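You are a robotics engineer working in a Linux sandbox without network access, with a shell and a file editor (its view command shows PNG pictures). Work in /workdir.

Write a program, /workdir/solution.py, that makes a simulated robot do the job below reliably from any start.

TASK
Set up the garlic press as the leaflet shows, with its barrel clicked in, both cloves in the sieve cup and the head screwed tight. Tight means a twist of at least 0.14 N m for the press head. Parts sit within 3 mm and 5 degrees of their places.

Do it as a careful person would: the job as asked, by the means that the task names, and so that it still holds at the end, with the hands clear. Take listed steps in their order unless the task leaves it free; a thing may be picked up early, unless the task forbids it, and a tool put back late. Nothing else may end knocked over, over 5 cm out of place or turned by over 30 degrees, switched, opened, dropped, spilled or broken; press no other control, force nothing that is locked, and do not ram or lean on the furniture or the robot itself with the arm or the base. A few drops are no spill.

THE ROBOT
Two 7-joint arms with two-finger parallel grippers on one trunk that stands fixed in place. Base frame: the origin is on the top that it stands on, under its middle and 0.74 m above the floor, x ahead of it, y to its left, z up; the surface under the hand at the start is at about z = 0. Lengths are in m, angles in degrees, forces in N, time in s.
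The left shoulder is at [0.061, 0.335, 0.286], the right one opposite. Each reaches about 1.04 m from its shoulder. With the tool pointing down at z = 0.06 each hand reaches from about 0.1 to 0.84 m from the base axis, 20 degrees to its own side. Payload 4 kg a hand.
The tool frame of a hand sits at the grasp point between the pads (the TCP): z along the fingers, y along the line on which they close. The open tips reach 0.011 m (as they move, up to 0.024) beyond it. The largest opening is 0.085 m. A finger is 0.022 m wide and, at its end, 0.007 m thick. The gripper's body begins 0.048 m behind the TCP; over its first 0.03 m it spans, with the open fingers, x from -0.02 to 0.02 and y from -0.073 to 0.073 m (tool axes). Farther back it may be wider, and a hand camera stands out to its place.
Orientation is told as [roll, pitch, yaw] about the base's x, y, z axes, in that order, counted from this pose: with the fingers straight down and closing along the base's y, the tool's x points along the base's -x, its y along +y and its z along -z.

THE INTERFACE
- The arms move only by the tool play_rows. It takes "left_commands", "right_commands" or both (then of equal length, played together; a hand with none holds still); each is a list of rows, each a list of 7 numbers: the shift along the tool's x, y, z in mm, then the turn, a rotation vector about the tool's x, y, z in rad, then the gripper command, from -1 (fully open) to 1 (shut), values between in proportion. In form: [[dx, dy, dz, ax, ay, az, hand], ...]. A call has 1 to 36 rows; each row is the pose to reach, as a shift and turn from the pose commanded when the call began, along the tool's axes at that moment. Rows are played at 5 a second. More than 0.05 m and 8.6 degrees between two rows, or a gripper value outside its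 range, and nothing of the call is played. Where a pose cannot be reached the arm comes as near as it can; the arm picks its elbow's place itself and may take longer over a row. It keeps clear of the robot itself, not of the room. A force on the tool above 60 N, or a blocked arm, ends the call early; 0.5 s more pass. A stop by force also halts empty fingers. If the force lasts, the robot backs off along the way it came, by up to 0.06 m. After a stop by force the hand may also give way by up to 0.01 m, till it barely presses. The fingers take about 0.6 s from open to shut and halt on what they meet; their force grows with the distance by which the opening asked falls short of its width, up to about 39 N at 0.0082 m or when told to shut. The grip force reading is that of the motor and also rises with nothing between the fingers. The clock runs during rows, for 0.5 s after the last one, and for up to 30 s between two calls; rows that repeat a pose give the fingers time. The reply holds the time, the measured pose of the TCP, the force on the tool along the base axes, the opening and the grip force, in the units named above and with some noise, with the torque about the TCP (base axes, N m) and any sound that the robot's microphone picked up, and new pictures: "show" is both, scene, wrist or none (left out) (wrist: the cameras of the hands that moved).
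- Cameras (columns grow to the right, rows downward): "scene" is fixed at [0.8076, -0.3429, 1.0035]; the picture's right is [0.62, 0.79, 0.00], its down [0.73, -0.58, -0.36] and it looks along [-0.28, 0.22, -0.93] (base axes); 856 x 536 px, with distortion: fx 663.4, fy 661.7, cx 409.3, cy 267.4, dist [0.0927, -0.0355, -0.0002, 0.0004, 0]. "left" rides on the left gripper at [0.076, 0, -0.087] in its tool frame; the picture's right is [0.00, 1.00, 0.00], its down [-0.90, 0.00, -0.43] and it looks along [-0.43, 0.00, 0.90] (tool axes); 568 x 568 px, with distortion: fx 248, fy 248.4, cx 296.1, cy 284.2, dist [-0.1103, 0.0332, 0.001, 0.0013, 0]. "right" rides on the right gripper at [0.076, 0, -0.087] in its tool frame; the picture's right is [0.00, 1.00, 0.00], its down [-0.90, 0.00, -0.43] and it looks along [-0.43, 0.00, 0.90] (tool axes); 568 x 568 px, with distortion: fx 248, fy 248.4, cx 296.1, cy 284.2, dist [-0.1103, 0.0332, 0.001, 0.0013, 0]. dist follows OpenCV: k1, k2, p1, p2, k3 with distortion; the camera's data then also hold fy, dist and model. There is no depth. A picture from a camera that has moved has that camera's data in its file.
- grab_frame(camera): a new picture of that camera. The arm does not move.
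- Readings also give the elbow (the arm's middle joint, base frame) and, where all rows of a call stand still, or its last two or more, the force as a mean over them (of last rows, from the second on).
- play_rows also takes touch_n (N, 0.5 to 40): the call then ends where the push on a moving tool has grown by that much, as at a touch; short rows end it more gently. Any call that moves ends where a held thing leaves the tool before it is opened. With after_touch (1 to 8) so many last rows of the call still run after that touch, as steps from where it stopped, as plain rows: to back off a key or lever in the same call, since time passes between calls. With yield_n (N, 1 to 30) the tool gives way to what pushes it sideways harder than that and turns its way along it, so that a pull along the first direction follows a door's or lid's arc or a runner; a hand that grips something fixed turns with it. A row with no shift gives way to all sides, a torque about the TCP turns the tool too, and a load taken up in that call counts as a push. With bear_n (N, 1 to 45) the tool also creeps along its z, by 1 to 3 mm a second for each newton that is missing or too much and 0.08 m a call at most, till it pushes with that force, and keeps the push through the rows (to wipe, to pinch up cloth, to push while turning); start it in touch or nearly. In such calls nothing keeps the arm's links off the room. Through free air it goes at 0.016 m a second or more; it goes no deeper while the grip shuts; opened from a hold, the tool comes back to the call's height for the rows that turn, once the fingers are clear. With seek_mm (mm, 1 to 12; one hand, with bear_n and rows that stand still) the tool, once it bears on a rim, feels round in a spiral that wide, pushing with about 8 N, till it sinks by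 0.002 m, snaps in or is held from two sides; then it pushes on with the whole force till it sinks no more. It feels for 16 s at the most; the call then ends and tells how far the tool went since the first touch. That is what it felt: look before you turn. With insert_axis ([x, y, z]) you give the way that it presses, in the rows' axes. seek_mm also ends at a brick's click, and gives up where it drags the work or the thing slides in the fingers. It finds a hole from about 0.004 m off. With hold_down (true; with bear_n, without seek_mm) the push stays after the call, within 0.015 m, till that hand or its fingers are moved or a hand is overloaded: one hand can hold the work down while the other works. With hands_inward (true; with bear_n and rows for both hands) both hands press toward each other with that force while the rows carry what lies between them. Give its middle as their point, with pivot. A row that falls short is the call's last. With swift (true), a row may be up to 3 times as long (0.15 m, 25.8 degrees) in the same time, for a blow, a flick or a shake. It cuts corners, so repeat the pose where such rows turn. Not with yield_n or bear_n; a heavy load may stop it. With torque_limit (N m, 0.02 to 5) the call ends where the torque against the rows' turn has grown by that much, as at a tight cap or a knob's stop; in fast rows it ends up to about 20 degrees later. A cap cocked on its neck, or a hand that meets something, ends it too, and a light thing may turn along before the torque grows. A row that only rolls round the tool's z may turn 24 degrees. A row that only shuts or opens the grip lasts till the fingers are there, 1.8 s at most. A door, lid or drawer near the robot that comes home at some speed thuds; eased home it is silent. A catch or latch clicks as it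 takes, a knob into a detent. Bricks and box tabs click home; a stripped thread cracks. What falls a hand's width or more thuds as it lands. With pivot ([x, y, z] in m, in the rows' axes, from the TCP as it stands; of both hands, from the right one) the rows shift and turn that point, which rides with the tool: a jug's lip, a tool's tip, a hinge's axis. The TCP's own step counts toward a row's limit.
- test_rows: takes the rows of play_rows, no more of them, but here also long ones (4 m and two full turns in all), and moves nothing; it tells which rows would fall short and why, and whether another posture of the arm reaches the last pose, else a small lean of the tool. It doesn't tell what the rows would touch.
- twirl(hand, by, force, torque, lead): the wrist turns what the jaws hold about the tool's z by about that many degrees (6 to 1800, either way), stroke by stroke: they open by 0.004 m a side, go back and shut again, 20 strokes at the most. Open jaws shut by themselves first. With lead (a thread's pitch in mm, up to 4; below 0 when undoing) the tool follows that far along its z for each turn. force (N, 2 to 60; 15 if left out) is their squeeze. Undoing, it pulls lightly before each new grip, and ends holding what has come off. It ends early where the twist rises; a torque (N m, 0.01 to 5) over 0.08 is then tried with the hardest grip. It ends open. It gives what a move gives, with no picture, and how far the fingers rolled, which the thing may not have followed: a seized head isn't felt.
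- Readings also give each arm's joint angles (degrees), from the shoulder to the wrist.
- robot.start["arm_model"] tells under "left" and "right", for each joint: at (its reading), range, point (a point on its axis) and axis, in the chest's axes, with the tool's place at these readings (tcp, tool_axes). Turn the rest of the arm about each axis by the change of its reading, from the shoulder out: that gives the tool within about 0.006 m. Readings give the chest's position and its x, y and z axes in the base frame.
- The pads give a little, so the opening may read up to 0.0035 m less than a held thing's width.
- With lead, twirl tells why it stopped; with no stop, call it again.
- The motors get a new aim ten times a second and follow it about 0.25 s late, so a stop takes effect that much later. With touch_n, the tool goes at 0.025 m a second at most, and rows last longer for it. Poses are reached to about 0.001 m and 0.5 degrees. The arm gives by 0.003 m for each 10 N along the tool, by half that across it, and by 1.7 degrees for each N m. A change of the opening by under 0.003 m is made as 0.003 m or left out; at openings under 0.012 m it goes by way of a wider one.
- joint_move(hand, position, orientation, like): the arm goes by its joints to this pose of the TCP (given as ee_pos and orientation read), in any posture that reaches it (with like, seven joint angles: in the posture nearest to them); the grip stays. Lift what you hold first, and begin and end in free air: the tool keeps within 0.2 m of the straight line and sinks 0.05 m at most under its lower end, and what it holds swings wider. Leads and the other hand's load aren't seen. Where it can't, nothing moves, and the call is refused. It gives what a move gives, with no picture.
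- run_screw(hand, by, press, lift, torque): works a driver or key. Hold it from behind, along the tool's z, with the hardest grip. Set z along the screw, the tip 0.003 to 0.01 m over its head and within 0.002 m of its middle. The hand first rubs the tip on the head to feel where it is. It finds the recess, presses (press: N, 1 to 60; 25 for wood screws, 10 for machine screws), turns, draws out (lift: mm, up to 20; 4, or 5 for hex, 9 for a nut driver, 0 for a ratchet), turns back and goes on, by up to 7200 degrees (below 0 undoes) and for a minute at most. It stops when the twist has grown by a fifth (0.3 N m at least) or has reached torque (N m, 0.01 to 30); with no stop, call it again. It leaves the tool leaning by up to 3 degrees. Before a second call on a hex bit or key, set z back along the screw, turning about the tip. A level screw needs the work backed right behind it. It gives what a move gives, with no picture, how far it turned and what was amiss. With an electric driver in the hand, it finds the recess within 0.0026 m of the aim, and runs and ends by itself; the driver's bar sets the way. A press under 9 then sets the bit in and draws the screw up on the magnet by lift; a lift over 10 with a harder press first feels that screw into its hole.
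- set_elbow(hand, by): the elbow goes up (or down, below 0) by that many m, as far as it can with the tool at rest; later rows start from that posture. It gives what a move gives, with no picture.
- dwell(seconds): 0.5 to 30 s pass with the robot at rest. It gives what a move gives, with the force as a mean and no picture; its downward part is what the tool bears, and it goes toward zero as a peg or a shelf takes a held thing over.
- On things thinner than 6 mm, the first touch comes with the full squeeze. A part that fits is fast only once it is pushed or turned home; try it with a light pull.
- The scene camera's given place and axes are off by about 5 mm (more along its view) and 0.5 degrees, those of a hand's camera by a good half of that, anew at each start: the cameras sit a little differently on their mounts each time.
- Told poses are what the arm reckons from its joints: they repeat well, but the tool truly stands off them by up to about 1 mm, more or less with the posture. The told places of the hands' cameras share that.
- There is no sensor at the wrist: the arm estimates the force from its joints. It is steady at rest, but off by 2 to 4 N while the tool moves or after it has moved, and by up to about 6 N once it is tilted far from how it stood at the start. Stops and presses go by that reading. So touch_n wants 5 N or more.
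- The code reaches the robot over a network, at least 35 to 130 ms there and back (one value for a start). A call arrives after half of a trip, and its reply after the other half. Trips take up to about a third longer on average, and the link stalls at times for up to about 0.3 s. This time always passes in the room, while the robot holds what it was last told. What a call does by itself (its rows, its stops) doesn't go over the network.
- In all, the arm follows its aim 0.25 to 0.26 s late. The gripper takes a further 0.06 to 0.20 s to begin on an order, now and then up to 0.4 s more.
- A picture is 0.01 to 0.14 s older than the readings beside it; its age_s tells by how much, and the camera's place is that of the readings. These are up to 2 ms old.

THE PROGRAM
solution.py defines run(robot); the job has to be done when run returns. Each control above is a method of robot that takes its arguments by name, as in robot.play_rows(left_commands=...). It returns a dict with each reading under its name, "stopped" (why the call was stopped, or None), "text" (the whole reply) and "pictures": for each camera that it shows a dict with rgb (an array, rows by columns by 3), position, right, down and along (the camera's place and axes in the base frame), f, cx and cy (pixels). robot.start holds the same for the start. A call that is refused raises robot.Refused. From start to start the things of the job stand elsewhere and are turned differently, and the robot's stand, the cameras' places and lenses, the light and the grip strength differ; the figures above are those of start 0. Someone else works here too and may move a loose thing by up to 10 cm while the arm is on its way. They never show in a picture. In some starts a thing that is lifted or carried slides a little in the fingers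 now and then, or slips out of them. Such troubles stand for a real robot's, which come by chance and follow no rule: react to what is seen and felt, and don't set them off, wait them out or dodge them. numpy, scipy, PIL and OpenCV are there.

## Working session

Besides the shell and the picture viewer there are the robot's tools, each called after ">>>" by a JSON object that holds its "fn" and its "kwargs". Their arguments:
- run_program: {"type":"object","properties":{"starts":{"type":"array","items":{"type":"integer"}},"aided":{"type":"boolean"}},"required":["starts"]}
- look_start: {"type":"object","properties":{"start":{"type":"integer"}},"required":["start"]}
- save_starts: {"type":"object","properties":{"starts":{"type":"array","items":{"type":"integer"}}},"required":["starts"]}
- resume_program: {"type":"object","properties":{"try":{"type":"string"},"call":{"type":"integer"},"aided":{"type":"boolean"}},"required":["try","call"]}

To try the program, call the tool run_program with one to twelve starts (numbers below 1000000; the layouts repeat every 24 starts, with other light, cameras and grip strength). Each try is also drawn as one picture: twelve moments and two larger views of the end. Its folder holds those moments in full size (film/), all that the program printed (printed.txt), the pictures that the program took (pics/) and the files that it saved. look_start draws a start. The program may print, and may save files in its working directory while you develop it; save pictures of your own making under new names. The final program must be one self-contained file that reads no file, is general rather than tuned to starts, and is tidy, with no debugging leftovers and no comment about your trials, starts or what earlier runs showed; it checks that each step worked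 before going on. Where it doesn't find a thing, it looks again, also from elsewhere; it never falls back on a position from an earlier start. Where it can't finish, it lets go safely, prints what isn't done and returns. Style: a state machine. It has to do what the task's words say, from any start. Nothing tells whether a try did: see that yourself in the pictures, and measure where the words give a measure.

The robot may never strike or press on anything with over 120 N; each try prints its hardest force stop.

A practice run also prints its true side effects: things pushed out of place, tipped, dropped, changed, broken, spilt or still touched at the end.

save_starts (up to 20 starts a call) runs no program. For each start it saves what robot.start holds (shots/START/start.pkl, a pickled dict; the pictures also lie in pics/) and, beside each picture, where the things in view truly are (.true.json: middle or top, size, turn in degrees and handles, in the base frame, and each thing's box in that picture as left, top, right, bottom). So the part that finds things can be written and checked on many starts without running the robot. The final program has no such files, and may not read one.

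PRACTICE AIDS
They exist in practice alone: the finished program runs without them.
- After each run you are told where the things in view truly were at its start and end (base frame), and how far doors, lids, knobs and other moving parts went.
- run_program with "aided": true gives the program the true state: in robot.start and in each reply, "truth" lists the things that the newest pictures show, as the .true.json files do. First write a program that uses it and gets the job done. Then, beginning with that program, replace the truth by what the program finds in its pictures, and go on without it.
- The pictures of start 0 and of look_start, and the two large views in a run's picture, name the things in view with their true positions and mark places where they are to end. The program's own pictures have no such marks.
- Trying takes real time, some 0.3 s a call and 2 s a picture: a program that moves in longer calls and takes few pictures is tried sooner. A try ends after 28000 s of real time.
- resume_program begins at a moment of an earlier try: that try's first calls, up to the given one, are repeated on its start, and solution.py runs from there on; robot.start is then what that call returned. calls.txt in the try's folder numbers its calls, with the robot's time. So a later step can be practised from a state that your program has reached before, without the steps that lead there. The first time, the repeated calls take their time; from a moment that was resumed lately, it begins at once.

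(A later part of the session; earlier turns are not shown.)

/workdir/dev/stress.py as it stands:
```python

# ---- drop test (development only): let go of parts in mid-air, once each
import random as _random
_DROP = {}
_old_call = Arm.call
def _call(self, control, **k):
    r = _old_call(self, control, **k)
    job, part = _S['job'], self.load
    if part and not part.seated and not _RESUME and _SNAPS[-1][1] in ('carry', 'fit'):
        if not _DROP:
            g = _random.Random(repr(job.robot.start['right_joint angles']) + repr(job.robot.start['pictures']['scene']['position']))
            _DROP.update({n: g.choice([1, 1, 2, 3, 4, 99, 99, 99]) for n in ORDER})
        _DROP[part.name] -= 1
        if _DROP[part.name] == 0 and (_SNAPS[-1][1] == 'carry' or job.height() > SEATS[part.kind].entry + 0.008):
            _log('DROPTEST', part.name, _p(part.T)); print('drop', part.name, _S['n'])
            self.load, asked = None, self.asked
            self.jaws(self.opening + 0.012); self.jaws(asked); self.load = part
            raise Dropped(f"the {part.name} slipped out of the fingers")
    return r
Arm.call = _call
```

```bash
cd /workdir && cat src/d_room.py; cat dev/t_cfall.py
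```

```text
# ----------------------------------------------------------------------------
# What stands where, and how to get round it
# ----------------------------------------------------------------------------

class Thing:
    def __init__(self, name, kind=None):
        self.name, self.kind = name, kind or name
        self.shape = SHAPES[self.kind]
        self.T = None           # its pose as last seen
        self.doubt = 0.0        # how far (m) that pose may be off
        self.lost = True
        self.seated = False     # whether it is in its place on the stand
        self.rest = lean(RESTS.get(self.kind, [[FLAT]])[0][0])      # how it leant when it was last inspected
        self.upset = False      # whether it may have fallen since
        self.ghosts = []        # places where it seemed to be, but wasn't at the next look
        self.crowds = None      # the part that can't be taken while this one stands by

    def middle(self):
        return apply(self.T, self.shape.middle[None])[0]


@lru_cache(None)
def hand_points(millimetres):
    """Points on the gripper: close together on the fingers, farther apart and standing off behind them."""
    fine, middle, coarse = (hand_shape(millimetres).skin(*how) for how in ((0.006,), (0.01,), (0.015, 0.005)))
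    return np.vstack([fine[fine[:, 2] > -0.02], middle[np.abs(middle[:, 2] + 0.043) < 0.023],
                      coarse[coarse[:, 2] < -0.064]])


def tool_points(opening, load=None, hold=None):
    points = hand_points(round(1000 * opening))
    return np.vstack([points, apply(hold, load.shape.skin(0.009))]) if load else points


def distances(shape, T, points):
    """Distances of points from a shape; exact only where they come near it."""
    local = (points - T[:3, 3]) @ T[:3, :3]
    d = np.linalg.norm(np.maximum(np.maximum(shape.low - local, local - shape.high), 0), axis=-1)
    near = d < 0.15
    d[near] = shape.distance(local[near])
    return d


class Balls:
    """An arm as it stands in the way of a camera."""

    def __init__(self, centres, radii):
        self.centres, self.radii = centres, radii

    def hides(self, points, eye, margin):
        way, to = unit(points - eye), self.centres - eye
        along = np.clip(way @ to.T, 0, np.linalg.norm(points - eye, axis=1)[:, None])
        return np.any(np.sum(to ** 2, 1) - 2 * along * (way @ to.T) + along ** 2 < (self.radii + margin) ** 2, 1)


def hidden(points, eye, screens):
    """Which points lie behind one of the screens, given as (shape, pose, margin)."""
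    behind = np.zeros(len(points), bool)
    for shape, T, margin in screens:
        back = inv(T)
        behind[~behind] = shape.hides(apply(back, points[~behind]), apply(back, eye[None])[0], margin)
    return behind


class Room:
    """The table with the things on it, the robot, and the space that the arms keep to."""

    REACH = np.array([(-0.2, -0.53), (0.72, 0.47)])
    PARKED = np.array([0.0, -15, 0, 65, 0, 110, 0])

    def __init__(self, arms):
        self.arms = arms
        self.things = {name: Thing(name) for name in SHAPES if name != "clove"}
        self.things.update({name: Thing(name, "clove") for name in ("first clove", "second clove")})
        self.random = np.random.default_rng(0)

    def known(self, skip=()):
        return [t for t in self.things.values() if t.T is not None and t not in skip]

    def obstacles(self, skip=()):
        return [(MAST, FLAT, 0.006)] + [(t.shape, t.T, t.doubt * (t.kind != "saucer")) for t in self.known(skip)
                                        if not (t.lost and t.kind == "clove")]

    def clearance(self, points, skip):
        """How far points keep from the things and the mast."""
        return np.min([distances(shape, T, points) - doubt for shape, T, doubt in self.obstacles(skip)], 0)

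    def sliding_gaps(self, points, part):
        """How far each set of a part's points keeps from the other things and from the robot's feet."""
        feet = [np.linalg.norm(points[..., :2] - arm.chain.shoulder[:2], axis=-1) - 0.047 for arm in self.arms]
        return np.min([self.clearance(points, (part,)), *feet], 0).min(-1)

    def loose(self):
        """The things that stand by themselves."""
        return [t for t in self.things.values() if not t.seated and all(t is not arm.load for arm in self.arms)]

    def parts(self, thing):
        """A thing's shape, for the stand with those of the parts seated on it, in its own frame."""
        riders = [t for t in self.known() if t.seated and thing.kind == "stand" and t.kind != "clove"]
        return [(t.shape, inv(thing.T) @ t.T) for t in [thing] + riders]

    def put(self, thing, T, doubt):
        """Record where a thing is; seated parts go with the stand."""
        for rider in self.known():
            if rider.seated and thing.kind == "stand":
                rider.T = T @ inv(thing.T) @ rider.T
        thing.T, thing.doubt, thing.lost = T, doubt, False

    def platforms(self, thing):
        """What a thing can lie on other than the table: (height, pose, half sizes)."""
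        stand, saucer, yoke, barrel = (self.things[name] for name in ("stand", "saucer", "yoke", "barrel"))
        found = []
        if not saucer.lost and (thing.kind == "clove" or thing.upset):
            found.append((0.004, saucer.T, (0.045, 0.045)))
        if not stand.lost and thing.upset:
            found.append((0.015, stand.T, (0.085, 0.055)))
        if not stand.lost and thing.upset and yoke.seated and (thing.kind == "clove" or not barrel.seated):
            found.append((0.08, yoke.T, (0.07, 0.035)))
        return found

    def floor(self, thing):
        """The height of a thing that is on no known platform. Cloves come in the saucer, seen or not."""
        return 0.004 if thing.kind == "clove" and not thing.upset and self.things["saucer"].lost else 0.0

    def supports(self, thing, area):
        """The heights and areas where a thing may lie."""
        return [(self.floor(thing), area)] + [(height, T[:2, 3] + np.outer((-1, 1), (1, 1)) * np.hypot(*half))
                                              for height, T, half in self.platforms(thing)]

    def rests_at(self, thing, place, height):
        """Whether there may be something at that height under a place."""
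        inside = {h: np.min(half - np.abs(apply(inv(T), place[None])[0, :2])) for h, T, half in self.platforms(thing)}
        margin = 0.5 * thing.shape.radius * thing.upset
        return inside[height] > -margin if height in inside else max(inside.values(), default=-1) < margin

    def has_room(self, thing, T):
        """Whether a thing could be at a pose: not going through another, nor where its like is known to be."""
        shape, others = thing.shape, [t for t in self.known((thing,)) if not t.lost]
        points, middle = apply(T, shape.skin(0.009)), apply(T, shape.middle[None])[0]
        share = 0.5 if shape.tint == "steel" else 0.25
        return (all(np.mean(distances(t.shape, t.T, points) < -0.002) < 0.1 for t in others) and
                all(np.linalg.norm(middle - t.middle()) > share * (shape.thickness + t.shape.thickness)
                    for t in others if t.shape.tint == shape.tint))

    def blocks_stand(self, part):
        """Whether a part has fallen onto the stand, where it is in the way of the others."""
        stand = self.things["stand"]
        return (part.upset and part.kind != "clove" and not (part.seated or part.lost or stand.lost)
                and distances(stand.shape, stand.T, apply(part.T, part.shape.skin(0.009))).min() < 0.005)

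    def screens(self, looking=None):
        """What stands between a camera and the table: (shape, pose, margin)."""
        found = [(MAST, FLAT, 0.01)] + [(t.shape, t.T, 0.01) for t in self.known() if t.kind == "leaflet"]
        for arm in self.arms:
            balls = arm.chain.balls(*arm.chain.forward(arm.q[None])[:2])[0]
            count = LINKS - 1 if arm is looking else len(balls)
            foot = balls[0] * [1, 1, 0.2]
            found.append((Balls(np.vstack([foot, balls[:count]]), np.r_[BALLS[0], BALLS[:count]]), FLAT, 0.005))
        if looking:
            found.append((hand_shape(round(1000 * looking.opening)), looking.T, 0.002))
        return found

    def free_spots(self, part):
        """Some clear spots of the table to put a part down on, with their costs."""
        spots = lattice(np.arange(0.12, 0.73, 0.02), np.arange(-0.34, 0.37, 0.02), [0.03])
        clear = self.clearance(spots, (part,)) - part.shape.radius
        spans = np.array([np.linalg.norm(spots[:, :2] - arm.chain.shoulder[:2], axis=1) for arm in self.arms])
        stand = self.things["stand"].middle()
        handy = np.abs(spans - 0.48) + 0.3 * np.array([np.linalg.norm(stand[:2] - arm.chain.shoulder[:2]) > 0.68
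                                                       for arm in self.arms])[:, None]
        cost = (3 * np.linalg.norm(spots - stand, axis=1) + 2 * np.linalg.norm(spots - part.middle(), axis=1)
                + 3 * np.maximum(0, 1 - clear / 0.07) + 20 * np.maximum(0, handy.min(0) - 0.12))
        cost[(clear < 0.02) | (spans.min(0) < 0.17)] = np.inf
        if part.crowds:
            cost[np.linalg.norm(spots - part.crowds.middle(), axis=1) < 0.3] = np.inf
        chosen = []
        while len(chosen) < 6 and np.isfinite(cost.min()):
            chosen.append((spots[cost.argmin()], cost.min()))
            cost[np.linalg.norm(spots - chosen[-1][0], axis=1) < 0.07] = np.inf
        return chosen

    def bounds(self):
        """The space round the robot, widened where things of the job stand."""
        places = [t.middle()[:2] + side for t in self.known() if t.kind != "leaflet" for side in (-0.13, 0.13)]
        corners = np.vstack([self.REACH, *places])
        return corners.min(0), corners.max(0)

    def tool_gaps(self, tools, points, skip=()):
        """For each tool pose, how far the points that ride with it keep from the table and the things."""
        floor = 0.28 if self.things["leaflet"].T is None else 0.0
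        gaps = (tools[:, 2, :3] @ points.T).min(1) + tools[:, 2, 3] - floor
        middle = (points.min(0) + points.max(0)) / 2
        radius, centres = np.linalg.norm(points - middle, axis=1).max(), apply(tools, middle[None])[:, 0]
        for shape, T, doubt in self.obstacles(skip):
            near = np.flatnonzero((distances(shape, T, centres) < radius + 0.035) & (gaps > 0))
            if len(near):
                local = apply(inv(T) @ tools[near], points)
                rows, columns = np.nonzero(np.all((local > shape.low - 0.035) & (local < shape.high + 0.035), 2))
                np.minimum.at(gaps, near[rows], shape.distance(local[rows, columns]) - doubt)
        return gaps

    def arm_gaps(self, arm, q, skip=(), other_parked=True):
        """For each posture, how far the arm keeps from the room, the things and the rest of the robot."""
        balls = arm.chain.balls(*arm.chain.forward(q)[:2])
        other, = (a for a in self.arms if a is not arm)
        others = other.chain.balls(*other.chain.forward((self.PARKED if other_parked else other.q)[None])[:2])[0]
        low, high = self.bounds()
        gaps = np.minimum(balls[..., :2] - low, high - balls[..., :2]).min(2)
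        gaps = np.minimum(gaps, (np.linalg.norm(balls[:, :, None] - others, axis=3) - BALLS).min(2) - 0.02)
        own = np.linalg.norm(balls[:, LINKS - 2:, None] - balls[:, None, :9], axis=3) - BALLS[:9]
        gaps[:, LINKS - 2:] = np.minimum(gaps[:, LINKS - 2:], own.min(2))
        links = balls[:, 4:LINKS]
        gaps[:, 4:LINKS] = np.min([gaps[:, 4:LINKS], links[..., 2], self.clearance(links, skip)], 0)
        return (gaps - BALLS)[:, 4:].min(1)

    def is_clear(self, arm, way, points, part):
        """Whether the arm may go through these postures while it handles a part."""
        return (way is not None and self.arm_gaps(arm, way, (part,)).min() > 0.01
                and self.tool_gaps(arm.chain.forward(way)[0], points, (part,)).min() > 0)

    def postures(self, arm, targets, near, costs, skip=(), laden=False):
        """Postures that reach one of the tool poses, the best first: (cost, number of the pose, angles)."""
        which, q = arm.chain.postures(targets)
        swing = np.abs(q - near).max(1) / 200 + np.abs(q - near).sum(1) / 600
        cost = arm.chain.strain(q) + costs[which] + swing + 3 * laden * np.maximum(0, swing - 0.8)
        given, each = Counter(), 2
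        order = np.argsort(cost)
        while len(order):
            batch, order = order[:120], order[120:]
            exact, reached = arm.chain.solve(targets[which[batch]], q[batch])
            for i in np.flatnonzero(reached & (self.arm_gaps(arm, exact, skip) > 0.02)):
                number = which[batch[i]]
                given[number] += 1
                if given[number] <= each:
                    yield cost[batch[i]], number, exact[i]
            order = order[np.array([given[number] < each for number in which[order]], bool)]

    def route(self, arm, goal):
        """Postures to swing through to a goal. A load is carried as low as is safe."""
        chain, points, skip = arm.chain, tool_points(arm.opening, arm.load, arm.hold), (arm.load,)

        def spare(q):
            return np.minimum(self.arm_gaps(arm, q, skip, other_parked=False) - 0.015,
                              self.tool_gaps(chain.forward(q)[0], points, skip) - 0.02)

        def heights(T):
            return (T[:, 2, :3] @ points.T).min(1) + T[:, 2, 3]

        shares, levels = lattice([0, 0.2, 0.4, 0.6, 0.8, 1], [0.04, 0.07, 0.11, 0.15, 0.22, 0.32]).T
        seeds = arm.q + shares[:, None] * (goal - arm.q)
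        targets = chain.forward(seeds)[0]
        targets[:, 2, 3] += levels - heights(targets)
        nodes = np.vstack([arm.q, goal, chain.solve(targets, seeds)[0]])
        for extra in (0, 120, 400):
            stray = self.random.normal(0, 1, (extra, 7)) * self.random.uniform(5, 50, (extra, 1))
            middles = arm.q + self.random.uniform(0, 1, (extra, 1)) * (goal - arm.q)
            nodes = np.vstack([nodes, np.clip(middles + stray, chain.low + 5, chain.high - 5)])
            spares = spare(nodes)
            kept = (spares > 0) | (np.arange(len(nodes)) < 2)
            nodes, allowed = nodes[kept], np.minimum(spares[kept] - 0.001, 0)
            height = heights(chain.forward(nodes)[0])
            cost = 1 + np.abs(nodes[:, None] - nodes).max(2) / 20
            if arm.load:
                cost *= 1 + 12 * (height[:, None] + height)
            checked = set()
            for _ in range(250):
                before = dijkstra(cost, indices=1, return_predecessors=True)[1]
                path = [0]
                while path[-1] > 1 or len(path) == 1:
                    path.append(before[path[-1]])
                if path[-1] < 0:
                    break
                for a, b in zip(path, path[1:]):
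                    if (a, b) not in checked:
                        checked.add((a, b))
                        way = np.linspace(nodes[a], nodes[b], 3 + int(np.abs(nodes[a] - nodes[b]).sum() / 5))
                        if spare(way).min() < min(allowed[a], allowed[b]):
                            cost[a, b] = cost[b, a] = 0
                            break
                else:
                    return nodes[path[1:]]
        raise Trouble(f"no free way for the {arm.side} arm")

    def travel(self, arm, goal):
        """Swing to a posture in stretches so short that the tool stays near a straight line."""
        arm.goal = arm.chain.forward(goal[None])[0][0]
        if np.abs(goal - arm.q).max() < 0.5:
            return
        stops = list(self.route(arm, goal))
        while stops:
            track = arm.chain.forward(np.linspace(arm.q, stops[0], 11))[0][:, :3, 3]
            bulge = np.linalg.norm(track - np.linspace(track[0], track[-1], 11), axis=1).max()
            if bulge > 0.12 or track[:, 2].min() < min(track[0, 2], track[-1, 2]) - 0.03:
                stops.insert(0, (arm.q + stops[0]) / 2)
            else:
                arm.swing(stops.pop(0))

    def park(self, arm):
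        """Fold the arm up high, out of the way of the other arm and of the scene camera."""
        self.travel(arm, np.r_[self.PARKED[:6], np.clip(arm.q[6], -165, 165)])
# fallen cloves: t_cfall.py SEED TRIALS [layouts]
from t_mc import *
res=Counter()
for k in range(trials):
  for n in lay:
    for where in ('start','in saucer','by saucer','by stand','on plate'):
      rng=np.random.default_rng([seed,n,k]); tr=true_room(n); job=Sim(FakeRobot(start(n))); job.rng=rng; job.out=[]; room=job.room
      for a in job.arms: set_q(a,Room.PARKED); a.calibrated=True
      for nm,t in tr.things.items(): room.put(room.things[nm],t.T,0.026 if nm=='leaflet' else 0.001)
      for nm in ORDER[:4 if where=='start' else 5]:
        t=room.things[nm]; t.seated=True; room.put(t,job.stand.T@shift(z=SEATS[t.kind].home),0.0)
      t=room.things['second clove']; R=turn(2,rng.uniform(0,360))@RESTS['clove'][rng.integers(2)][0]; way=turn(2,rng.uniform(0,360))[:3,0]
      if where!='start':
        base=room.things['saucer' if 'saucer' in where else 'stand']; c=base.middle(); h={'in saucer':0.004,'on plate':0.015}.get(where,0.0)
        def gapat(r): 
            pts=apply(t.shape.resting(R,c+r*way,h+0.001),t.shape.skin(0.003)); return min(distances(s,U,pts).min() for s,U,_ in room.obstacles((t,)))
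        if where=='in saucer': r=max(r for r in np.arange(0,0.04,0.001) if gapat(r)>0.0003)*rng.uniform(0.7,1)
        elif where=='on plate':
            ok=[r for r in np.arange(0.03,0.085,0.001) if gapat(r)>0.0003 and np.all(np.abs(apply(inv(base.T),(c+r*way)[None])[0,:2])<(0.08,0.05))]
            if not ok: continue
            r=rng.choice(ok)
        else:
            ok=[r for r in np.arange(0.05,0.14,0.001) if gapat(r)>0.0003]
            if not ok: continue
            r=ok[0]+rng.uniform(0,0.004)
        room.put(t,t.shape.resting(R,c+r*way,h),0.001); t.upset=True
      t0=time.time(); pick,place=job.planner.plan(t,{a:0 for a in job.arms})
      what='none' if not pick else 'drag' if place.hover is None else 'seat' if place.seats else 'stage'
      res[where,what]+=1
      if where=='start' and pick: print(n,what,f'{pick.cost:.1f}+{place.cost:.1f} grip{pick.grip.cost:.1f} tilt{180-lean(t.T@inv(pick.hold)):.0f}',end=' | ')
      if time.time()-t0>15: print(n,where,what,f'{time.time()-t0:.0f}s',end=' | ')
print(); print(sorted(res.items()))
```

```bash
cd /workdir && sed -n 155,165p runs/056_start138/calls.txt | cut -c1-160; python dev/build.py resume 56_138 159 inspect
```

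```text
155 269.2 s play_rows
156 271.9 s joint_move
157 273.9 s play_rows
158 276.1 s joint_move
159 276.2 s grab_frame
160 284.7 s joint_move
161 284.8 s grab_frame
162 291.3 s joint_move
163 292.9 s play_rows
164 293.9 s play_rows
165 294.0 s grab_frame
resume 056_start138 159 inspect
2303 lines
```

>>> {"fn": "resume_program", "kwargs": {"try": "056_start138", "call": 159}}

```text
start 138: the program ran to its end; ended at 561 s after 154 calls; force stops 0; side effects: none; picture: runs/057_start138/film.png
truly, at the start (base frame, m): press stand middle [0.599, -0.177, 0.044], turned 6.0 degrees; steel catch cup middle [0.492, -0.058, 0.016], turned -139.0 degrees; press yoke middle [0.662, 0.01, 0.005], turned 168.0 degrees; steel sieve cup middle [0.873, -0.221, 0.022], turned 61.0 degrees; plump garlic clove middle [0.305, -0.218, 0.011], turned -46.0 degrees; plump garlic clove middle [0.335, -0.241, 0.011], turned -30.0 degrees; brass barrel middle [0.496, 0.032, 0.029], turned -19.0 degrees; press head middle [0.781, -0.315, 0.027], turned 75.0 degrees; leaflet middle [0.569, 0.215, 0.133], turned -5.0 degrees; white saucer middle [0.321, -0.231, 0.008], turned -38.0 degrees
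truly, at the end (base frame, m): press stand middle [0.599, -0.177, 0.044], turned 6.0 degrees; steel catch cup middle [0.599, -0.177, 0.031], turned -103.0 degrees; press yoke middle [0.599, -0.177, 0.075], turned -174.0 degrees; plump garlic clove middle [0.594, -0.175, 0.074], turned -140.0 degrees; plump garlic clove middle [0.603, -0.187, 0.07], turned 52.0 degrees; brass barrel middle [0.599, -0.177, 0.087], turned 4.0 degrees; press head middle [0.599, -0.177, 0.14], turned -175.0 degrees
The garlic press is set up.
calls 313 robot 561s cpu 48s wall 371s
```

```bash
cd /workdir && cat dev/lg.sh; ls runs/057_start138; dev/lg.sh 057_start138 0 90 | cut -c1-170 | head -90
```

```text
#!/bin/bash
# lg.sh run from to [regex to drop]
f=$(ls -d /workdir/runs/$(printf %03d ${1%%_*})_start$( [[ $1 == *_* ]] && echo ${1##*_} || echo '*' ) | head -1)/log.txt
awk -v a=$2 -v b=$3 '{n=substr($0,2,index($0,"]")-2); split(n,x," "); if (x[1]+0>=a && x[1]+0<=b) print}' $f | grep -vE "${4:-XXXX}" | sed -E 's/^\[ *([0-9]+) +[0-9.]+\] +/\1 /; s/, /,/g; s/ true tilt/ tt/' | cut -c1-210
calls.pkl
calls.txt
film
film.png
log.txt
looks.pkl
pics
printed.txt
snaps.pkl
solution.pyls: cannot access '/workdir/runs/047_startstart138': No such file or directory
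awk: fatal: cannot open file `/log.txt' for reading: No such file or directory
```

View /workdir/runs/057_start138/film.png

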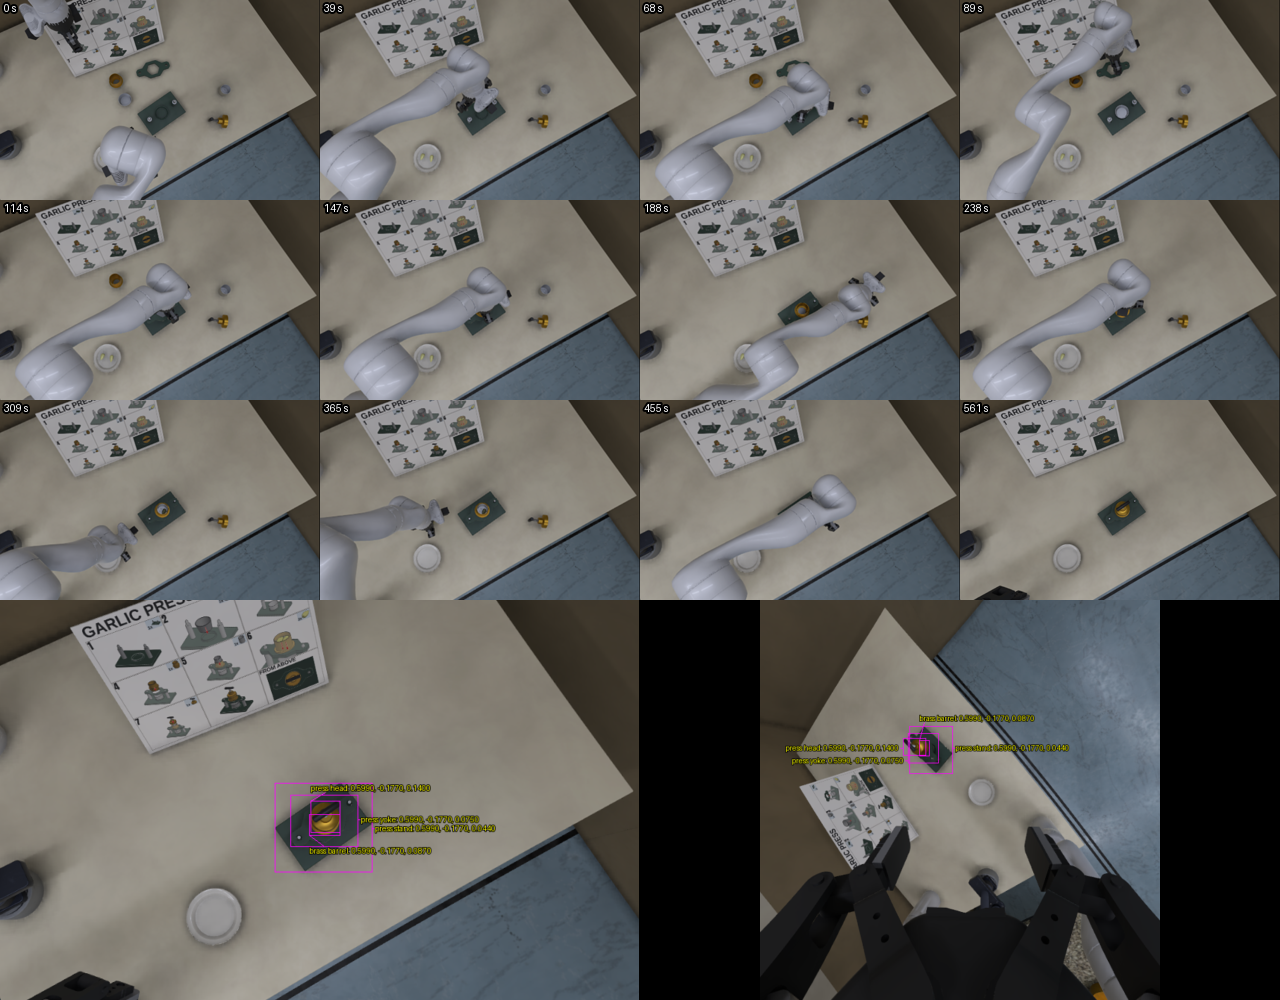

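```bash
cd /workdir && dev/lg.sh 57_138 0 225 | cut -c1-170 | head -70
```

```text
159 STATE INSPECT second clove
160 joint r 0  [375.3,-223.1,134.4] [0.1,-10.0,-150.1] F [-0.6,-0.5,0.5] Mz 0.11 w 0.0852 0.1 q7 7.5 
161 pic right
161 follow stand None m0.83 s0.08 M0.6 (599.2,-177.0,0.0) lean0.0 yaw6.4 d1.6 
161 search second clove m0.71 s1.00 M1.9 (383.0,-218.3,6.6) lean17.0 yaw137.6
161 STATE PLAN second clove
161 plan right w23 a17 tilt0 c2.8+1.0 STAGE (390.8,-118.6,6.6) lean17.0 yaw137.6
161 STATE APPROACH second clove
162 joint r 0  [384.0,-219.2,116.4] [0.1,-0.3,-165.0] F [-1.8,-1.5,0.5] Mz -0.03 w 0.0852 0.1 q7 -3.0 
163 play_ r 3  [384.1,-218.9,116.6] [-0.2,0.1,-165.0] F [-1.2,-0.6,1.0] Mz 0.06 w 0.0376 0.1 q7 -2.5 
164 play_ r 2  [384.3,-218.8,116.6] [0.2,-0.3,-165.0] F [-0.7,0.7,0.9] Mz 0.07 w 0.0376 0.1 q7 -3.1 
165 pic right
165 follow stand True m0.76 s0.18 M1.3 (599.1,-176.9,0.0) lean0.0 yaw6.4 d1.6 
165 follow second clove True m0.66 s1.00 M1.5 (382.9,-218.4,6.6) lean17.0 yaw138.4 d0.9 
166 play_ r 4  [384.5,-218.9,66.2] [0.2,0.4,-164.5] F [-2.8,0.5,-0.6] Mz 0.12 w 0.0376 0.2 q7 -2.6 
167 pic right
167 follow stand None m0.76 s0.10 M0.7 (599.2,-176.9,0.0) lean0.0 yaw6.4 d1.6 
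167 follow second clove True m0.59 s1.00 M1.7 (382.9,-218.0,6.6) lean17.0 yaw135.5 d0.8 
167 STATE GRASP second clove
168 play_ r 2  [384.2,-218.6,54.5] [-0.2,0.0,-167.1] F [-1.6,0.7,1.3] Mz 0.1 w 0.0376 0.1 q7 -3.8 
169 play_ r 3 {'touch_n': 9} [384.1,-218.6,26.5] [-0.2,-0.1,-167.0] F [1.6,-1.4,0.8] Mz 0.24 w 0.0376 0.0 q7 -3.6 
170 play_ r 3  [384.2,-218.5,26.6] [0.2,-0.4,-167.1] F [0.3,-0.2,1.3] Mz 0.26 w 0.0276 0.0 q7 -4.1 
171 play_ r 3  [384.2,-218.5,26.5] [0.2,-0.4,-167.1] F [0.0,-0.3,1.1] Mz 0.28 w 0.0248 0.0 q7 -4.1 
172 play_ r 3  [384.1,-218.5,26.5] [0.2,-0.4,-167.1] F [-0.1,-0.5,1.4] Mz 0.27 w 0.0276 0.1 q7 -4.1 
173 play_ r 3  [384.2,-218.5,26.5] [0.2,-0.4,-167.1] F [0.0,-0.6,1.5] Mz 0.27 w 0.0236 0.1 q7 -4.1 
174 play_ r 3  [384.1,-218.5,26.4] [0.2,-0.4,-167.1] F [-0.1,-0.5,1.5] Mz 0.28 w 0.0268 0.1 q7 -4.1 
175 play_ r 3  [384.1,-218.5,26.4] [0.2,-0.4,-167.1] F [0.0,-0.1,1.3] Mz 0.27 w 0.0228 0.0 q7 -4.1 
176 play_ r 3  [384.1,-218.5,26.4] [0.2,-0.4,-167.1] F [-0.1,-0.4,1.2] Mz 0.27 w 0.0256 0.0 q7 -4.1 
177 play_ r 3  [384.1,-218.5,26.3] [0.2,-0.4,-167.1] F [0.6,-0.7,1.8] Mz 0.27 w 0.0216 0.0 q7 -4.1 
178 play_ r 3  [384.1,-218.5,26.3] [0.2,-0.4,-167.1] F [0.3,-0.8,1.8] Mz 0.27 w 0.0248 0.0 q7 -4.1 
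179 play_ r 3  [384.1,-218.5,26.3] [0.2,-0.4,-167.1] F [0.3,-0.8,1.9] Mz 0.26 w 0.0208 0.2 q7 -4.1 
180 play_ r 3  [384.1,-218.5,26.3] [0.2,-0.4,-167.1] F [0.7,-0.7,1.6] Mz 0.26 w 0.0236 0.0 q7 -4.1 
181 play_ r 3  [384.0,-218.6,26.6] [-0.1,-0.2,-167.0] F [-0.8,0.2,1.0] Mz 0.17 w 0.0196 0.1 q7 -3.8 
182 play_ r 3  [384.1,-218.6,26.5] [-0.1,-0.2,-167.1] F [-1.1,0.0,1.2] Mz 0.16 w 0.0228 0.0 q7 -3.8 
183 play_ r 3  [384.1,-218.6,26.5] [-0.1,-0.2,-167.1] F [-1.2,0.1,1.1] Mz 0.15 w 0.0187 0.0 q7 -3.8 
184 play_ r 3  [384.1,-218.6,26.5] [-0.1,-0.2,-167.1] F [-1.0,-0.2,1.0] Mz 0.16 w 0.0216 0.1 q7 -3.8 
185 play_ r 3  [384.1,-218.6,26.4] [-0.1,-0.2,-167.1] F [-1.1,0.1,1.0] Mz 0.17 w 0.0175 0.0 q7 -3.8 
186 play_ r 3  [384.1,-218.6,26.4] [-0.1,-0.2,-167.1] F [-0.8,-0.1,1.1] Mz 0.15 w 0.0208 0.1 q7 -3.8 
187 play_ r 3  [384.1,-218.6,26.4] [-0.1,-0.2,-167.1] F [-1.0,0.2,1.0] Mz 0.17 w 0.0168 0.2 q7 -3.8 
188 play_ r 3  [384.1,-218.6,26.3] [-0.1,-0.2,-167.1] F [-1.0,0.1,1.1] Mz 0.16 w 0.0196 0.0 q7 -3.8 
189 play_ r 3  [384.1,-218.6,26.3] [-0.1,-0.2,-167.1] F [-0.9,0.2,1.0] Mz 0.15 w 0.0156 0.0 q7 -3.8 
190 play_ r 3  [384.1,-218.6,26.2] [-0.1,-0.2,-167.1] F [-1.0,0.1,1.0] Mz 0.17 w 0.0187 0.2 q7 -3.8 
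191 play_ r 3  [384.2,-218.6,26.2] [-0.1,-0.2,-167.1] F [-1.0,0.3,1.0] Mz 0.16 w 0.0151 2.1 q7 -3.8 
191 STATE DRAG second clove
192 play_ r 11 {'touch_n': 15} [391.3,-118.5,28.4] [0.1,-0.2,-164.7] F [-2.5,0.0,0.2] Mz -0.11 w 0.0151 2.3 q7 -13.7 
192 STATE RELEASE second clove
193 play_ r 3  [392.0,-119.1,29.1] [0.1,-0.2,-164.7] F [0.8,-0.4,-0.4] Mz -0.1 w 0.0372 0.1 q7 -13.7 
194 play_ r 4  [391.7,-119.3,89.0] [0.1,-0.2,-164.7] F [-2.7,0.0,0.7] Mz -0.21 w 0.0372 0.0 q7 -14.3 
194 STATE NEXT second clove
194 STATE INSPECT second clove
195 joint r 0  [352.8,-137.5,128.5] [0.0,5.0,-149.9] F [-0.5,-0.3,-0.3] Mz -0.08 w 0.0372 0.1 q7 -4.2 
196 pic right
196 follow stand True m0.78 s0.26 M2.1 (599.4,-176.7,0.0) lean0.0 yaw6.5 d1.6 
196 search second clove m0.77 s1.00 M2.3 (394.4,-115.4,6.6) lean17.0 yaw-178.9
196 STATE PLAN second clove
196 plan right w14 a15 tilt2 c1.9+1.5 SEAT (599.4,-176.1,122.0) lean0.0 yaw111.5
196 STATE APPROACH second clove
197 joint r 0  [389.8,-115.8,117.9] [0.0,2.1,-179.1] F [1.1,0.4,-0.1] Mz -0.1 w 0.0372 0.1 q7 -33.8 
198 play_ r 3  [389.8,-115.5,118.0] [0.0,2.2,-179.1] F [1.0,0.3,-0.3] Mz -0.1 w 0.0232 0.0 q7 -33.8 
199 play_ r 2  [391.4,-116.0,118.1] [-0.3,1.7,-178.6] F [-1.4,-0.8,-0.8] Mz -0.11 w 0.0232 0.1 q7 -32.5 
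200 pic right
200 follow stand True m0.73 s0.24 M1.6 (599.4,-177.3,0.0) lean0.0 yaw6.5 d1.6 
200 follow second clove True m0.71 s1.00 M1.9 (393.6,-115.2,6.6) lean17.0 yaw176.2 d0.9 
201 play_ r 4  [390.7,-114.8,67.4] [0.4,2.3,175.9] F [-1.1,-0.3,-0.9] Mz 0.05 w 0.0232 0.0 q7 -38.6 
202 pic right
202 follow stand True m0.73 s0.13 M0.9 (598.4,-176.2,0.0) lean0.0 yaw6.5 d1.6 
202 follow second clove True m0.58 s1.00 M1.6 (393.5,-114.8,6.6) lean17.0 yaw174.5 d0.7 
202 STATE GRASP second clove
203 play_ r 2  [391.4,-114.9,55.9] [-0.2,1.8,174.7] F [-1.6,-1.1,-0.3] Mz -0.07 w 0.0232 0.1 q7 -38.3 
204 play_ r 3 {'touch_n': 9} [392.7,-114.8,28.3] [0.1,2.2,174.2] F [-1.0,1.2,-1.3] Mz 0.05 w 0.0232 0.0 q7 -39.1 
```

```bash
cd /workdir && cat dev/t_mc.py | head -80; cat dev/t_pinch.py
```

```text
# kinematic Monte Carlo of Job.next/plan: t_mc.py SEED TRIALS [layouts]
from lib import *
seed,trials=int(sys.argv[1]),int(sys.argv[2]); lay=list(map(int,sys.argv[3:])) or range(24)
class Sim(Job):
    def use(s,arm):
        if s.arm and s.arm is not arm: set_q(s.arm,Room.PARKED)
        s.arm=arm
    def calibrate(s,arm): arm.calibrated=True
    def inspect(s):
        if not any(a.calibrated for a in s.arms): s.arms[s.rng.integers(2)].calibrated=True
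        s.part.doubt=0.001; return State.PLAN
    def look_at(s,*a,**k): return None
    def recover(s): s.out.append('!'+s.part.name[:4]); return State.NEXT
    def finish(s): return State.DONE
    def report(s): pass
    def approach(s):
        p,pick,place=s.part,s.pick,s.place
        s.room.route(s.arm,pick.hover); set_q(s.arm,pick.hover)
        if not pick.grip.width:
            step=place.target[:3,3]-p.T[:3,3]; sw=wrap(heading(step)-heading(p.T[:3,0]),60)
            s.room.put(p,shift(*step-s.rng.uniform(0.014,0.02)*unit(step))@p.T@turn(2,sw if abs(sw)<s.rng.uniform(18,24) else 0),0.001); s.out.append('drag'); return State.NEXT
        if place.hover is None:
            s.room.put(p,place.target,0.001); s.out.append(f'rough:{pick.arm.side[0]}{180-lean(p.T@inv(pick.hold)):.0f}w{1000*pick.grip.width:.0f}c{pick.grip.cost:.1f}'); return State.NEXT
        set_q(s.arm,place.hover)
        if place.seats:
            p.seated=True; s.clicked|=p.kind=='barrel'; s.tight=p.kind=='head'; s.turned=720*s.tight
            s.room.put(p,place.target@shift(z=SEATS[p.kind].home-SEATS[p.kind].release),0.0)
        else:
            s.out.append(('aside:' if s.aside else 'stage:')+p.name[:4]); s.room.put(p,settled(p.shape,place.target),0.003); p.crowds=None
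        return State.NEXT
def sim(n,k):
    rng=np.random.default_rng([seed,n,k]); tr=true_room(n); job=Sim(FakeRobot(start(n))); job.rng=rng; job.out=[]; room=job.room
    for a in job.arms: set_q(a,Room.PARKED)
    for name,t in tr.things.items():
        e=0.006 if name=='leaflet' else 0.0003 if 'clove' in name or name=='saucer' else 0.001
        room.put(room.things[name],shift(*rng.normal(0,e,2))@t.T,0.026 if name=='leaflet' else 0.002)
    def ml(v): room.put(room.things['leaflet'],tr.things['leaflet'].T,0.004); return True
    job.eyes.measure_leaflet=ml; what=''
    for _ in range(200*(k>0)):
        t=room.things[['stand','catch cup','yoke','barrel','sieve cup','head'][rng.integers(6)]]
        step=rng.uniform(0.04,0.1)*turn(2,rng.uniform(0,360))[:3,0]; T=shift(*step)@t.T; m=t.middle()+step
        pts=apply(t.T,t.shape.skin(0.009))+np.linspace(0,1,6)[:,None,None]*step
        far=max(0.92 if tr.things['leaflet'].T[1,1]>0.7 else 0.6,t.middle()[0])
        if room.clearance(pts,(t,)).min()>0.008 and 0.05<m[0]<far and -0.41<m[1]<0.36 and min(np.linalg.norm(m[:2]-a.chain.shoulder[:2]) for a in job.arms)>0.12:
            t.T=T; what=f'{t.name}->{np.round(m[:2],2).tolist()}'; break
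    t0=time.time(); job.run(State.NEXT); ok=all(job.is_done(job.things[x]) for x in ORDER)
    print(n,k,'ok' if ok else f'FAIL {job.last_trouble}',what,' '.join(job.out),f'{time.time()-t0:.0f}s',flush=True); return job
if __name__=='__main__':
    for k in range(trials):
        for n in lay: sim(n,k)
import glob,re
rows=[]
for f in sorted(glob.glob('/workdir/runs/0[45]*/log.txt')):
    if int(f.split('/')[-2][:3])<42: continue
    cur=None
    for l in open(f):
        m=re.search(r'STATE (\w+) (.*)',l)
        if m:
            if m[1]=='GRASP' and 'clove' in m[2]: cur=[f.split('/')[-2][4:]]; rows.append(cur)
            elif m[1] in('RELEASE','RECOVER'): cur=None
            elif cur is not None: cur.append(m[1][0])
        m=re.search(r' w (0\.\d+) ([\d.]+) ',l)
        if m and cur is not None and float(m[1])<0.0205: cur.append(f"{1000*float(m[1]):.1f}/{float(m[2]):.0f}"+('!' if 'left the tool' in l or 'held thing' in l else ''))
print(len(rows))
for r in rows[::5]: print(' '.join(r))
print()
for r in rows:
    if any('!' in x for x in r) or max(float(x.split('/')[1].strip('!')) for x in r if '/' in x)>6.5: print(' '.join(r))
```

```bash
cd /workdir && python dev/build.py && (timeout 500 dev/py dev/t_mc.py 0 1 11 6 2 20 10 2>&1 | cut -c1-200)
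```

```text
2301 lines
11 0 ok  drag stage:head 16s
6 0 ok  drag stage:head 6s
2 0 ok  stage:head stage:head 6s
20 0 ok  drag stage:head 4s
10 0 ok  stage:head 6s
```

>>> {"fn": "run_program", "kwargs": {"starts": [140,141,142,143]}}

```text
start 140: the program ran to its end; ended at 936 s after 424 calls; force stops 0; side effects: none; picture: runs/058_start140/film.png
truly, at the start (base frame, m): press stand middle [0.581, -0.199, 0.044], turned -85.0 degrees; steel catch cup middle [0.259, -0.044, 0.016], turned 0.0 degrees; press yoke middle [0.768, -0.155, 0.005], turned 98.0 degrees; steel sieve cup middle [0.808, -0.302, 0.022], turned 9.0 degrees; plump garlic clove middle [0.345, -0.21, 0.011], turned -38.0 degrees; plump garlic clove middle [0.377, -0.23, 0.011], turned -22.0 degrees; brass barrel middle [0.532, 0.039, 0.029], turned 72.0 degrees; press head middle [0.858, -0.012, 0.027], turned 161.0 degrees; leaflet middle [0.58, 0.198, 0.133], turned -1.0 degrees; white saucer middle [0.362, -0.221, 0.008], turned -31.0 degrees
truly, at the end (base frame, m): press stand middle [0.581, -0.199, 0.044], turned -85.0 degrees; steel catch cup middle [0.581, -0.199, 0.031], turned 60.0 degrees; press yoke middle [0.581, -0.199, 0.075], turned 95.0 degrees; brass barrel middle [0.581, -0.199, 0.087], turned 33.0 degrees; press head middle [0.581, -0.199, 0.14], turned 96.0 degrees
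67:carry: the yoke slipped out of the fingers
73:inspect: the falling yoke may have knocked the catch cup out of its ring
82:check: the catch cup doesn't sit where it should
112:approach: the catch cup or a neighbour has moved
119:approach: the catch cup isn't seen before the hand
133:approach: the catch cup isn't seen before the hand
141:approach: the catch cup or a neighbour has moved
165:inspect: the catch cup isn't where it was seen
176:approach: the catch cup or a neighbour has moved
The garlic press is set up.
calls 424 robot 936s cpu 299s wall 1101s

start 141: the program ran to its end; ended at 417 s after 239 calls; force stops 0; side effects: none; picture: runs/058_start141/film.png
truly, at the start (base frame, m): press stand middle [0.528, -0.009, 0.044], turned -166.0 degrees; steel catch cup middle [0.472, -0.313, 0.016], turned -166.0 degrees; press yoke middle [0.549, -0.159, 0.005], turned -172.0 degrees; steel sieve cup middle [0.768, -0.116, 0.022], turned -177.0 degrees; plump garlic clove middle [0.25, -0.144, 0.011], turned -5.0 degrees; plump garlic clove middle [0.287, -0.143, 0.011], turned 11.0 degrees; brass barrel middle [0.759, -0.244, 0.029], turned -30.0 degrees; press head middle [0.922, 0.004, 0.027], turned 103.0 degrees; leaflet middle [0.629, 0.202, 0.133], turned 6.0 degrees; white saucer middle [0.27, -0.144, 0.008], turned 2.0 degrees
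truly, at the end (base frame, m): press stand middle [0.528, -0.009, 0.044], turned -166.0 degrees; steel catch cup middle [0.528, -0.009, 0.031], turned -92.0 degrees; press yoke middle [0.528, -0.009, 0.075], turned -167.0 degrees; steel sieve cup middle [0.529, -0.008, 0.083], turned -169.0 degrees; plump garlic clove middle [0.52, -0.013, 0.07], turned -145.0 degrees; plump garlic clove middle [0.533, -0.007, 0.07], turned -23.0 degrees; brass barrel middle [0.528, -0.009, 0.087], turned 11.0 degrees; press head middle [0.528, -0.009, 0.14], turned 11.0 degrees
The garlic press is set up.
calls 239 robot 417s cpu 81s wall 550s

start 142: the program ran to its end; ended at 551 s after 305 calls; force stops 0; side effects: none; picture: runs/058_start142/film.png
truly, at the start (base frame, m): press stand middle [0.259, 0.055, 0.044], turned 81.0 degrees; steel catch cup middle [0.198, 0.24, 0.016], turned 87.0 degrees; press yoke middle [0.344, -0.212, 0.005], turned -73.0 degrees; steel sieve cup middle [0.232, -0.096, 0.022], turned 54.0 degrees; plump garlic clove middle [0.257, 0.422, 0.011], turned -70.0 degrees; plump garlic clove middle [0.274, 0.388, 0.011], turned -54.0 degrees; brass barrel middle [0.085, -0.149, 0.029], turned 159.0 degrees; press head middle [0.126, -0.006, 0.027], turned -40.0 degrees; leaflet middle [0.567, 0.181, 0.133], turned -72.0 degrees; white saucer middle [0.266, 0.404, 0.008], turned -63.0 degrees
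truly, at the end (base frame, m): press stand middle [0.259, 0.055, 0.044], turned 81.0 degrees; steel catch cup middle [0.259, 0.055, 0.031], turned 109.0 degrees; press yoke middle [0.259, 0.055, 0.075], turned 81.0 degrees; brass barrel middle [0.259, 0.055, 0.087], turned 139.0 degrees; press head middle [0.259, 0.055, 0.14], turned 83.0 degrees
22:approach: the catch cup or a neighbour has moved
96:grasp: the barrel slipped out of the fingers
The garlic press is set up.
calls 305 robot 551s cpu 120s wall 708s

start 143: the program ran to its end; ended at 461 s after 266 calls; force stops 0; side effects: none; picture: runs/058_start143/film.png
truly, at the start (base frame, m): press stand middle [0.457, -0.178, 0.044], turned -123.0 degrees; steel catch cup middle [0.649, -0.107, 0.016], turned -137.0 degrees; press yoke middle [0.679, 0.012, 0.005], turned -4.0 degrees; steel sieve cup middle [0.591, -0.265, 0.022], turned -100.0 degrees; plump garlic clove middle [0.233, -0.071, 0.011], turned 29.0 degrees; plump garlic clove middle [0.264, -0.049, 0.011], turned 45.0 degrees; brass barrel middle [0.442, 0.01, 0.029], turned -71.0 degrees; press head middle [0.894, -0.242, 0.027], turned -159.0 degrees; leaflet middle [0.606, 0.21, 0.133], turned 2.0 degrees; white saucer middle [0.25, -0.06, 0.008], turned 36.0 degrees
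truly, at the end (base frame, m): press stand middle [0.457, -0.178, 0.044], turned -123.0 degrees; steel catch cup middle [0.457, -0.178, 0.031], turned -155.0 degrees; press yoke middle [0.457, -0.178, 0.075], turned 57.0 degrees; steel sieve cup middle [0.457, -0.178, 0.083], turned -94.0 degrees; plump garlic clove middle [0.447, -0.178, 0.071], turned -11.0 degrees; plump garlic clove middle [0.46, -0.175, 0.07], turned -13.0 degrees; brass barrel middle [0.457, -0.178, 0.087], turned -125.0 degrees; press head middle [0.457, -0.178, 0.14], turned 55.0 degrees
22:approach: the catch cup or a neighbour has moved
The garlic press is set up.
calls 266 robot 461s cpu 90s wall 618s
```

>>> {"fn": "run_program", "kwargs": {"starts": [144,145,146,147]}}

```text
start 144: the program ran to its end; ended at 909 s after 254 calls; force stops 0; side effects: none; picture: runs/059_start144/film.png
truly, at the start (base frame, m): press stand middle [0.451, -0.071, 0.044], turned 97.0 degrees; steel catch cup middle [0.504, -0.262, 0.016], turned 45.0 degrees; press yoke middle [0.651, -0.006, 0.005], turned -174.0 degrees; steel sieve cup middle [0.756, -0.192, 0.022], turned -34.0 degrees; plump garlic clove middle [0.254, -0.199, 0.011], turned -12.0 degrees; plump garlic clove middle [0.291, -0.202, 0.011], turned 4.0 degrees; brass barrel middle [0.673, -0.189, 0.029], turned 108.0 degrees; press head middle [0.858, -0.09, 0.027], turned -58.0 degrees; leaflet middle [0.494, 0.175, 0.133], turned 0.0 degrees; white saucer middle [0.274, -0.201, 0.008], turned -5.0 degrees
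truly, at the end (base frame, m): press stand middle [0.451, -0.071, 0.044], turned 97.0 degrees; steel catch cup middle [0.451, -0.07, 0.031], turned 82.0 degrees; press yoke middle [0.45, -0.07, 0.075], turned -83.0 degrees; steel sieve cup middle [0.756, -0.192, 0.022], turned -34.0 degrees; plump garlic clove middle [0.254, -0.199, 0.011], turned -12.0 degrees; plump garlic clove middle [0.291, -0.202, 0.011], turned 4.0 degrees; brass barrel middle [0.443, -0.067, 0.096], turned 112.0 degrees; press head middle [0.858, -0.09, 0.027], turned -58.0 degrees
70:approach: the barrel or a neighbour has moved
86:carry: the barrel slipped out of the fingers
97:check: the barrel doesn't sit where it should
102:inspect: the barrel isn't where it was seen
107:inspect: the barrel isn't where it was seen
112:inspect: the barrel isn't where it was seen
119:inspect: the barrel isn't where it was seen
129:approach: the barrel or a neighbour has moved
136:approach: the barrel or a neighbour has moved
139:inspect: the barrel isn't where it was seen
150:inspect: the barrel isn't where it was seen
169:inspect: the barrel isn't where it was seen
186:inspect: the barrel isn't where it was seen
209:inspect: the barrel isn't where it was seen
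252:search: the barrel wasn't found
Not done: the barrel is not in place; the sieve cup is not in place; the first clove is not in place; the second clove is not in place; the head is not in place; the barrel is not clicked in; the head is not tight. Last trouble: the barrel wasn't found
calls 254 robot 909s cpu 521s wall 1124s

start 145: the program ran to its end; ended at 447 s after 255 calls; force stops 0; side effects: none; picture: runs/059_start145/film.png
truly, at the start (base frame, m): press stand middle [0.452, -0.216, 0.044], turned -95.0 degrees; steel catch cup middle [0.501, -0.063, 0.016], turned 105.0 degrees; press yoke middle [0.706, -0.064, 0.005], turned 47.0 degrees; steel sieve cup middle [0.85, -0.231, 0.022], turned -141.0 degrees; plump garlic clove middle [0.252, -0.045, 0.011], turned 6.0 degrees; plump garlic clove middle [0.289, -0.036, 0.011], turned 22.0 degrees; brass barrel middle [0.72, -0.248, 0.029], turned -80.0 degrees; press head middle [0.598, -0.246, 0.027], turned 102.0 degrees; leaflet middle [0.571, 0.219, 0.133], turned 5.0 degrees; white saucer middle [0.272, -0.041, 0.008], turned 13.0 degrees
truly, at the end (base frame, m): press stand middle [0.452, -0.216, 0.044], turned -95.0 degrees; steel catch cup middle [0.452, -0.216, 0.031], turned 71.0 degrees; press yoke middle [0.452, -0.216, 0.075], turned 85.0 degrees; plump garlic clove middle [0.445, -0.213, 0.07], turned 140.0 degrees; brass barrel middle [0.452, -0.216, 0.087], turned -37.0 degrees; press head middle [0.452, -0.216, 0.14], turned 87.0 degrees
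49:grasp: the fingers didn't close on the yoke as they should
54:inspect: the yoke has moved
The garlic press is set up.
calls 255 robot 447s cpu 92s wall 580s

start 146: the program ran to its end; ended at 531 s after 270 calls; force stops 0; side effects: none; picture: runs/059_start146/film.png
truly, at the start (base frame, m): press stand middle [0.195, -0.042, 0.044], turned 104.0 degrees; steel catch cup middle [0.265, 0.144, 0.016], turned -180.0 degrees; press yoke middle [0.33, -0.303, 0.005], turned -22.0 degrees; steel sieve cup middle [0.105, -0.245, 0.022], turned -38.0 degrees; plump garlic clove middle [0.184, 0.279, 0.011], turned -96.0 degrees; plump garlic clove middle [0.184, 0.241, 0.011], turned -80.0 degrees; brass barrel middle [0.022, -0.16, 0.029], turned 32.0 degrees; press head middle [0.154, -0.449, 0.027], turned -164.0 degrees; leaflet middle [0.514, 0.024, 0.133], turned -77.0 degrees
truly, at the end (base frame, m): press stand middle [0.195, -0.042, 0.044], turned 104.0 degrees; press yoke middle [0.195, -0.042, 0.075], turned -76.0 degrees; brass barrel middle [0.195, -0.042, 0.087], turned 102.0 degrees; press head middle [0.195, -0.042, 0.14], turned -76.0 degrees
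The garlic press is set up.
calls 270 robot 531s cpu 104s wall 674s

start 147: the program ran to its end; ended at 521 s after 287 calls; force stops 0; side effects: none; picture: runs/059_start147/film.png
truly, at the start (base frame, m): press stand middle [0.561, -0.182, 0.044], turned 172.0 degrees; steel catch cup middle [0.384, -0.188, 0.016], turned -116.0 degrees; press yoke middle [0.668, -0.037, 0.005], turned -21.0 degrees; steel sieve cup middle [0.847, -0.01, 0.022], turned -66.0 degrees; plump garlic clove middle [0.293, -0.041, 0.011], turned -12.0 degrees; plump garlic clove middle [0.331, -0.044, 0.011], turned 4.0 degrees; brass barrel middle [0.731, -0.271, 0.029], turned -75.0 degrees; press head middle [0.906, -0.284, 0.027], turned -57.0 degrees; leaflet middle [0.505, 0.168, 0.133], turned 3.0 degrees; white saucer middle [0.314, -0.043, 0.008], turned -4.0 degrees
truly, at the end (base frame, m): press stand middle [0.561, -0.182, 0.044], turned 172.0 degrees; steel catch cup middle [0.561, -0.182, 0.031], turned -120.0 degrees; press yoke middle [0.561, -0.182, 0.075], turned -8.0 degrees; steel sieve cup middle [0.562, -0.182, 0.083], turned -125.0 degrees; plump garlic clove middle [0.566, -0.191, 0.07], turned -3.0 degrees; plump garlic clove middle [0.556, -0.181, 0.07], turned -54.0 degrees; brass barrel middle [0.561, -0.182, 0.087], turned -70.0 degrees; press head middle [0.561, -0.182, 0.14], turned 170.0 degrees
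30:carry: the catch cup slipped out of the fingers
49:carry: the yoke slipped out of the fingers
The garlic press is set up.
calls 287 robot 521s cpu 96s wall 647s
```

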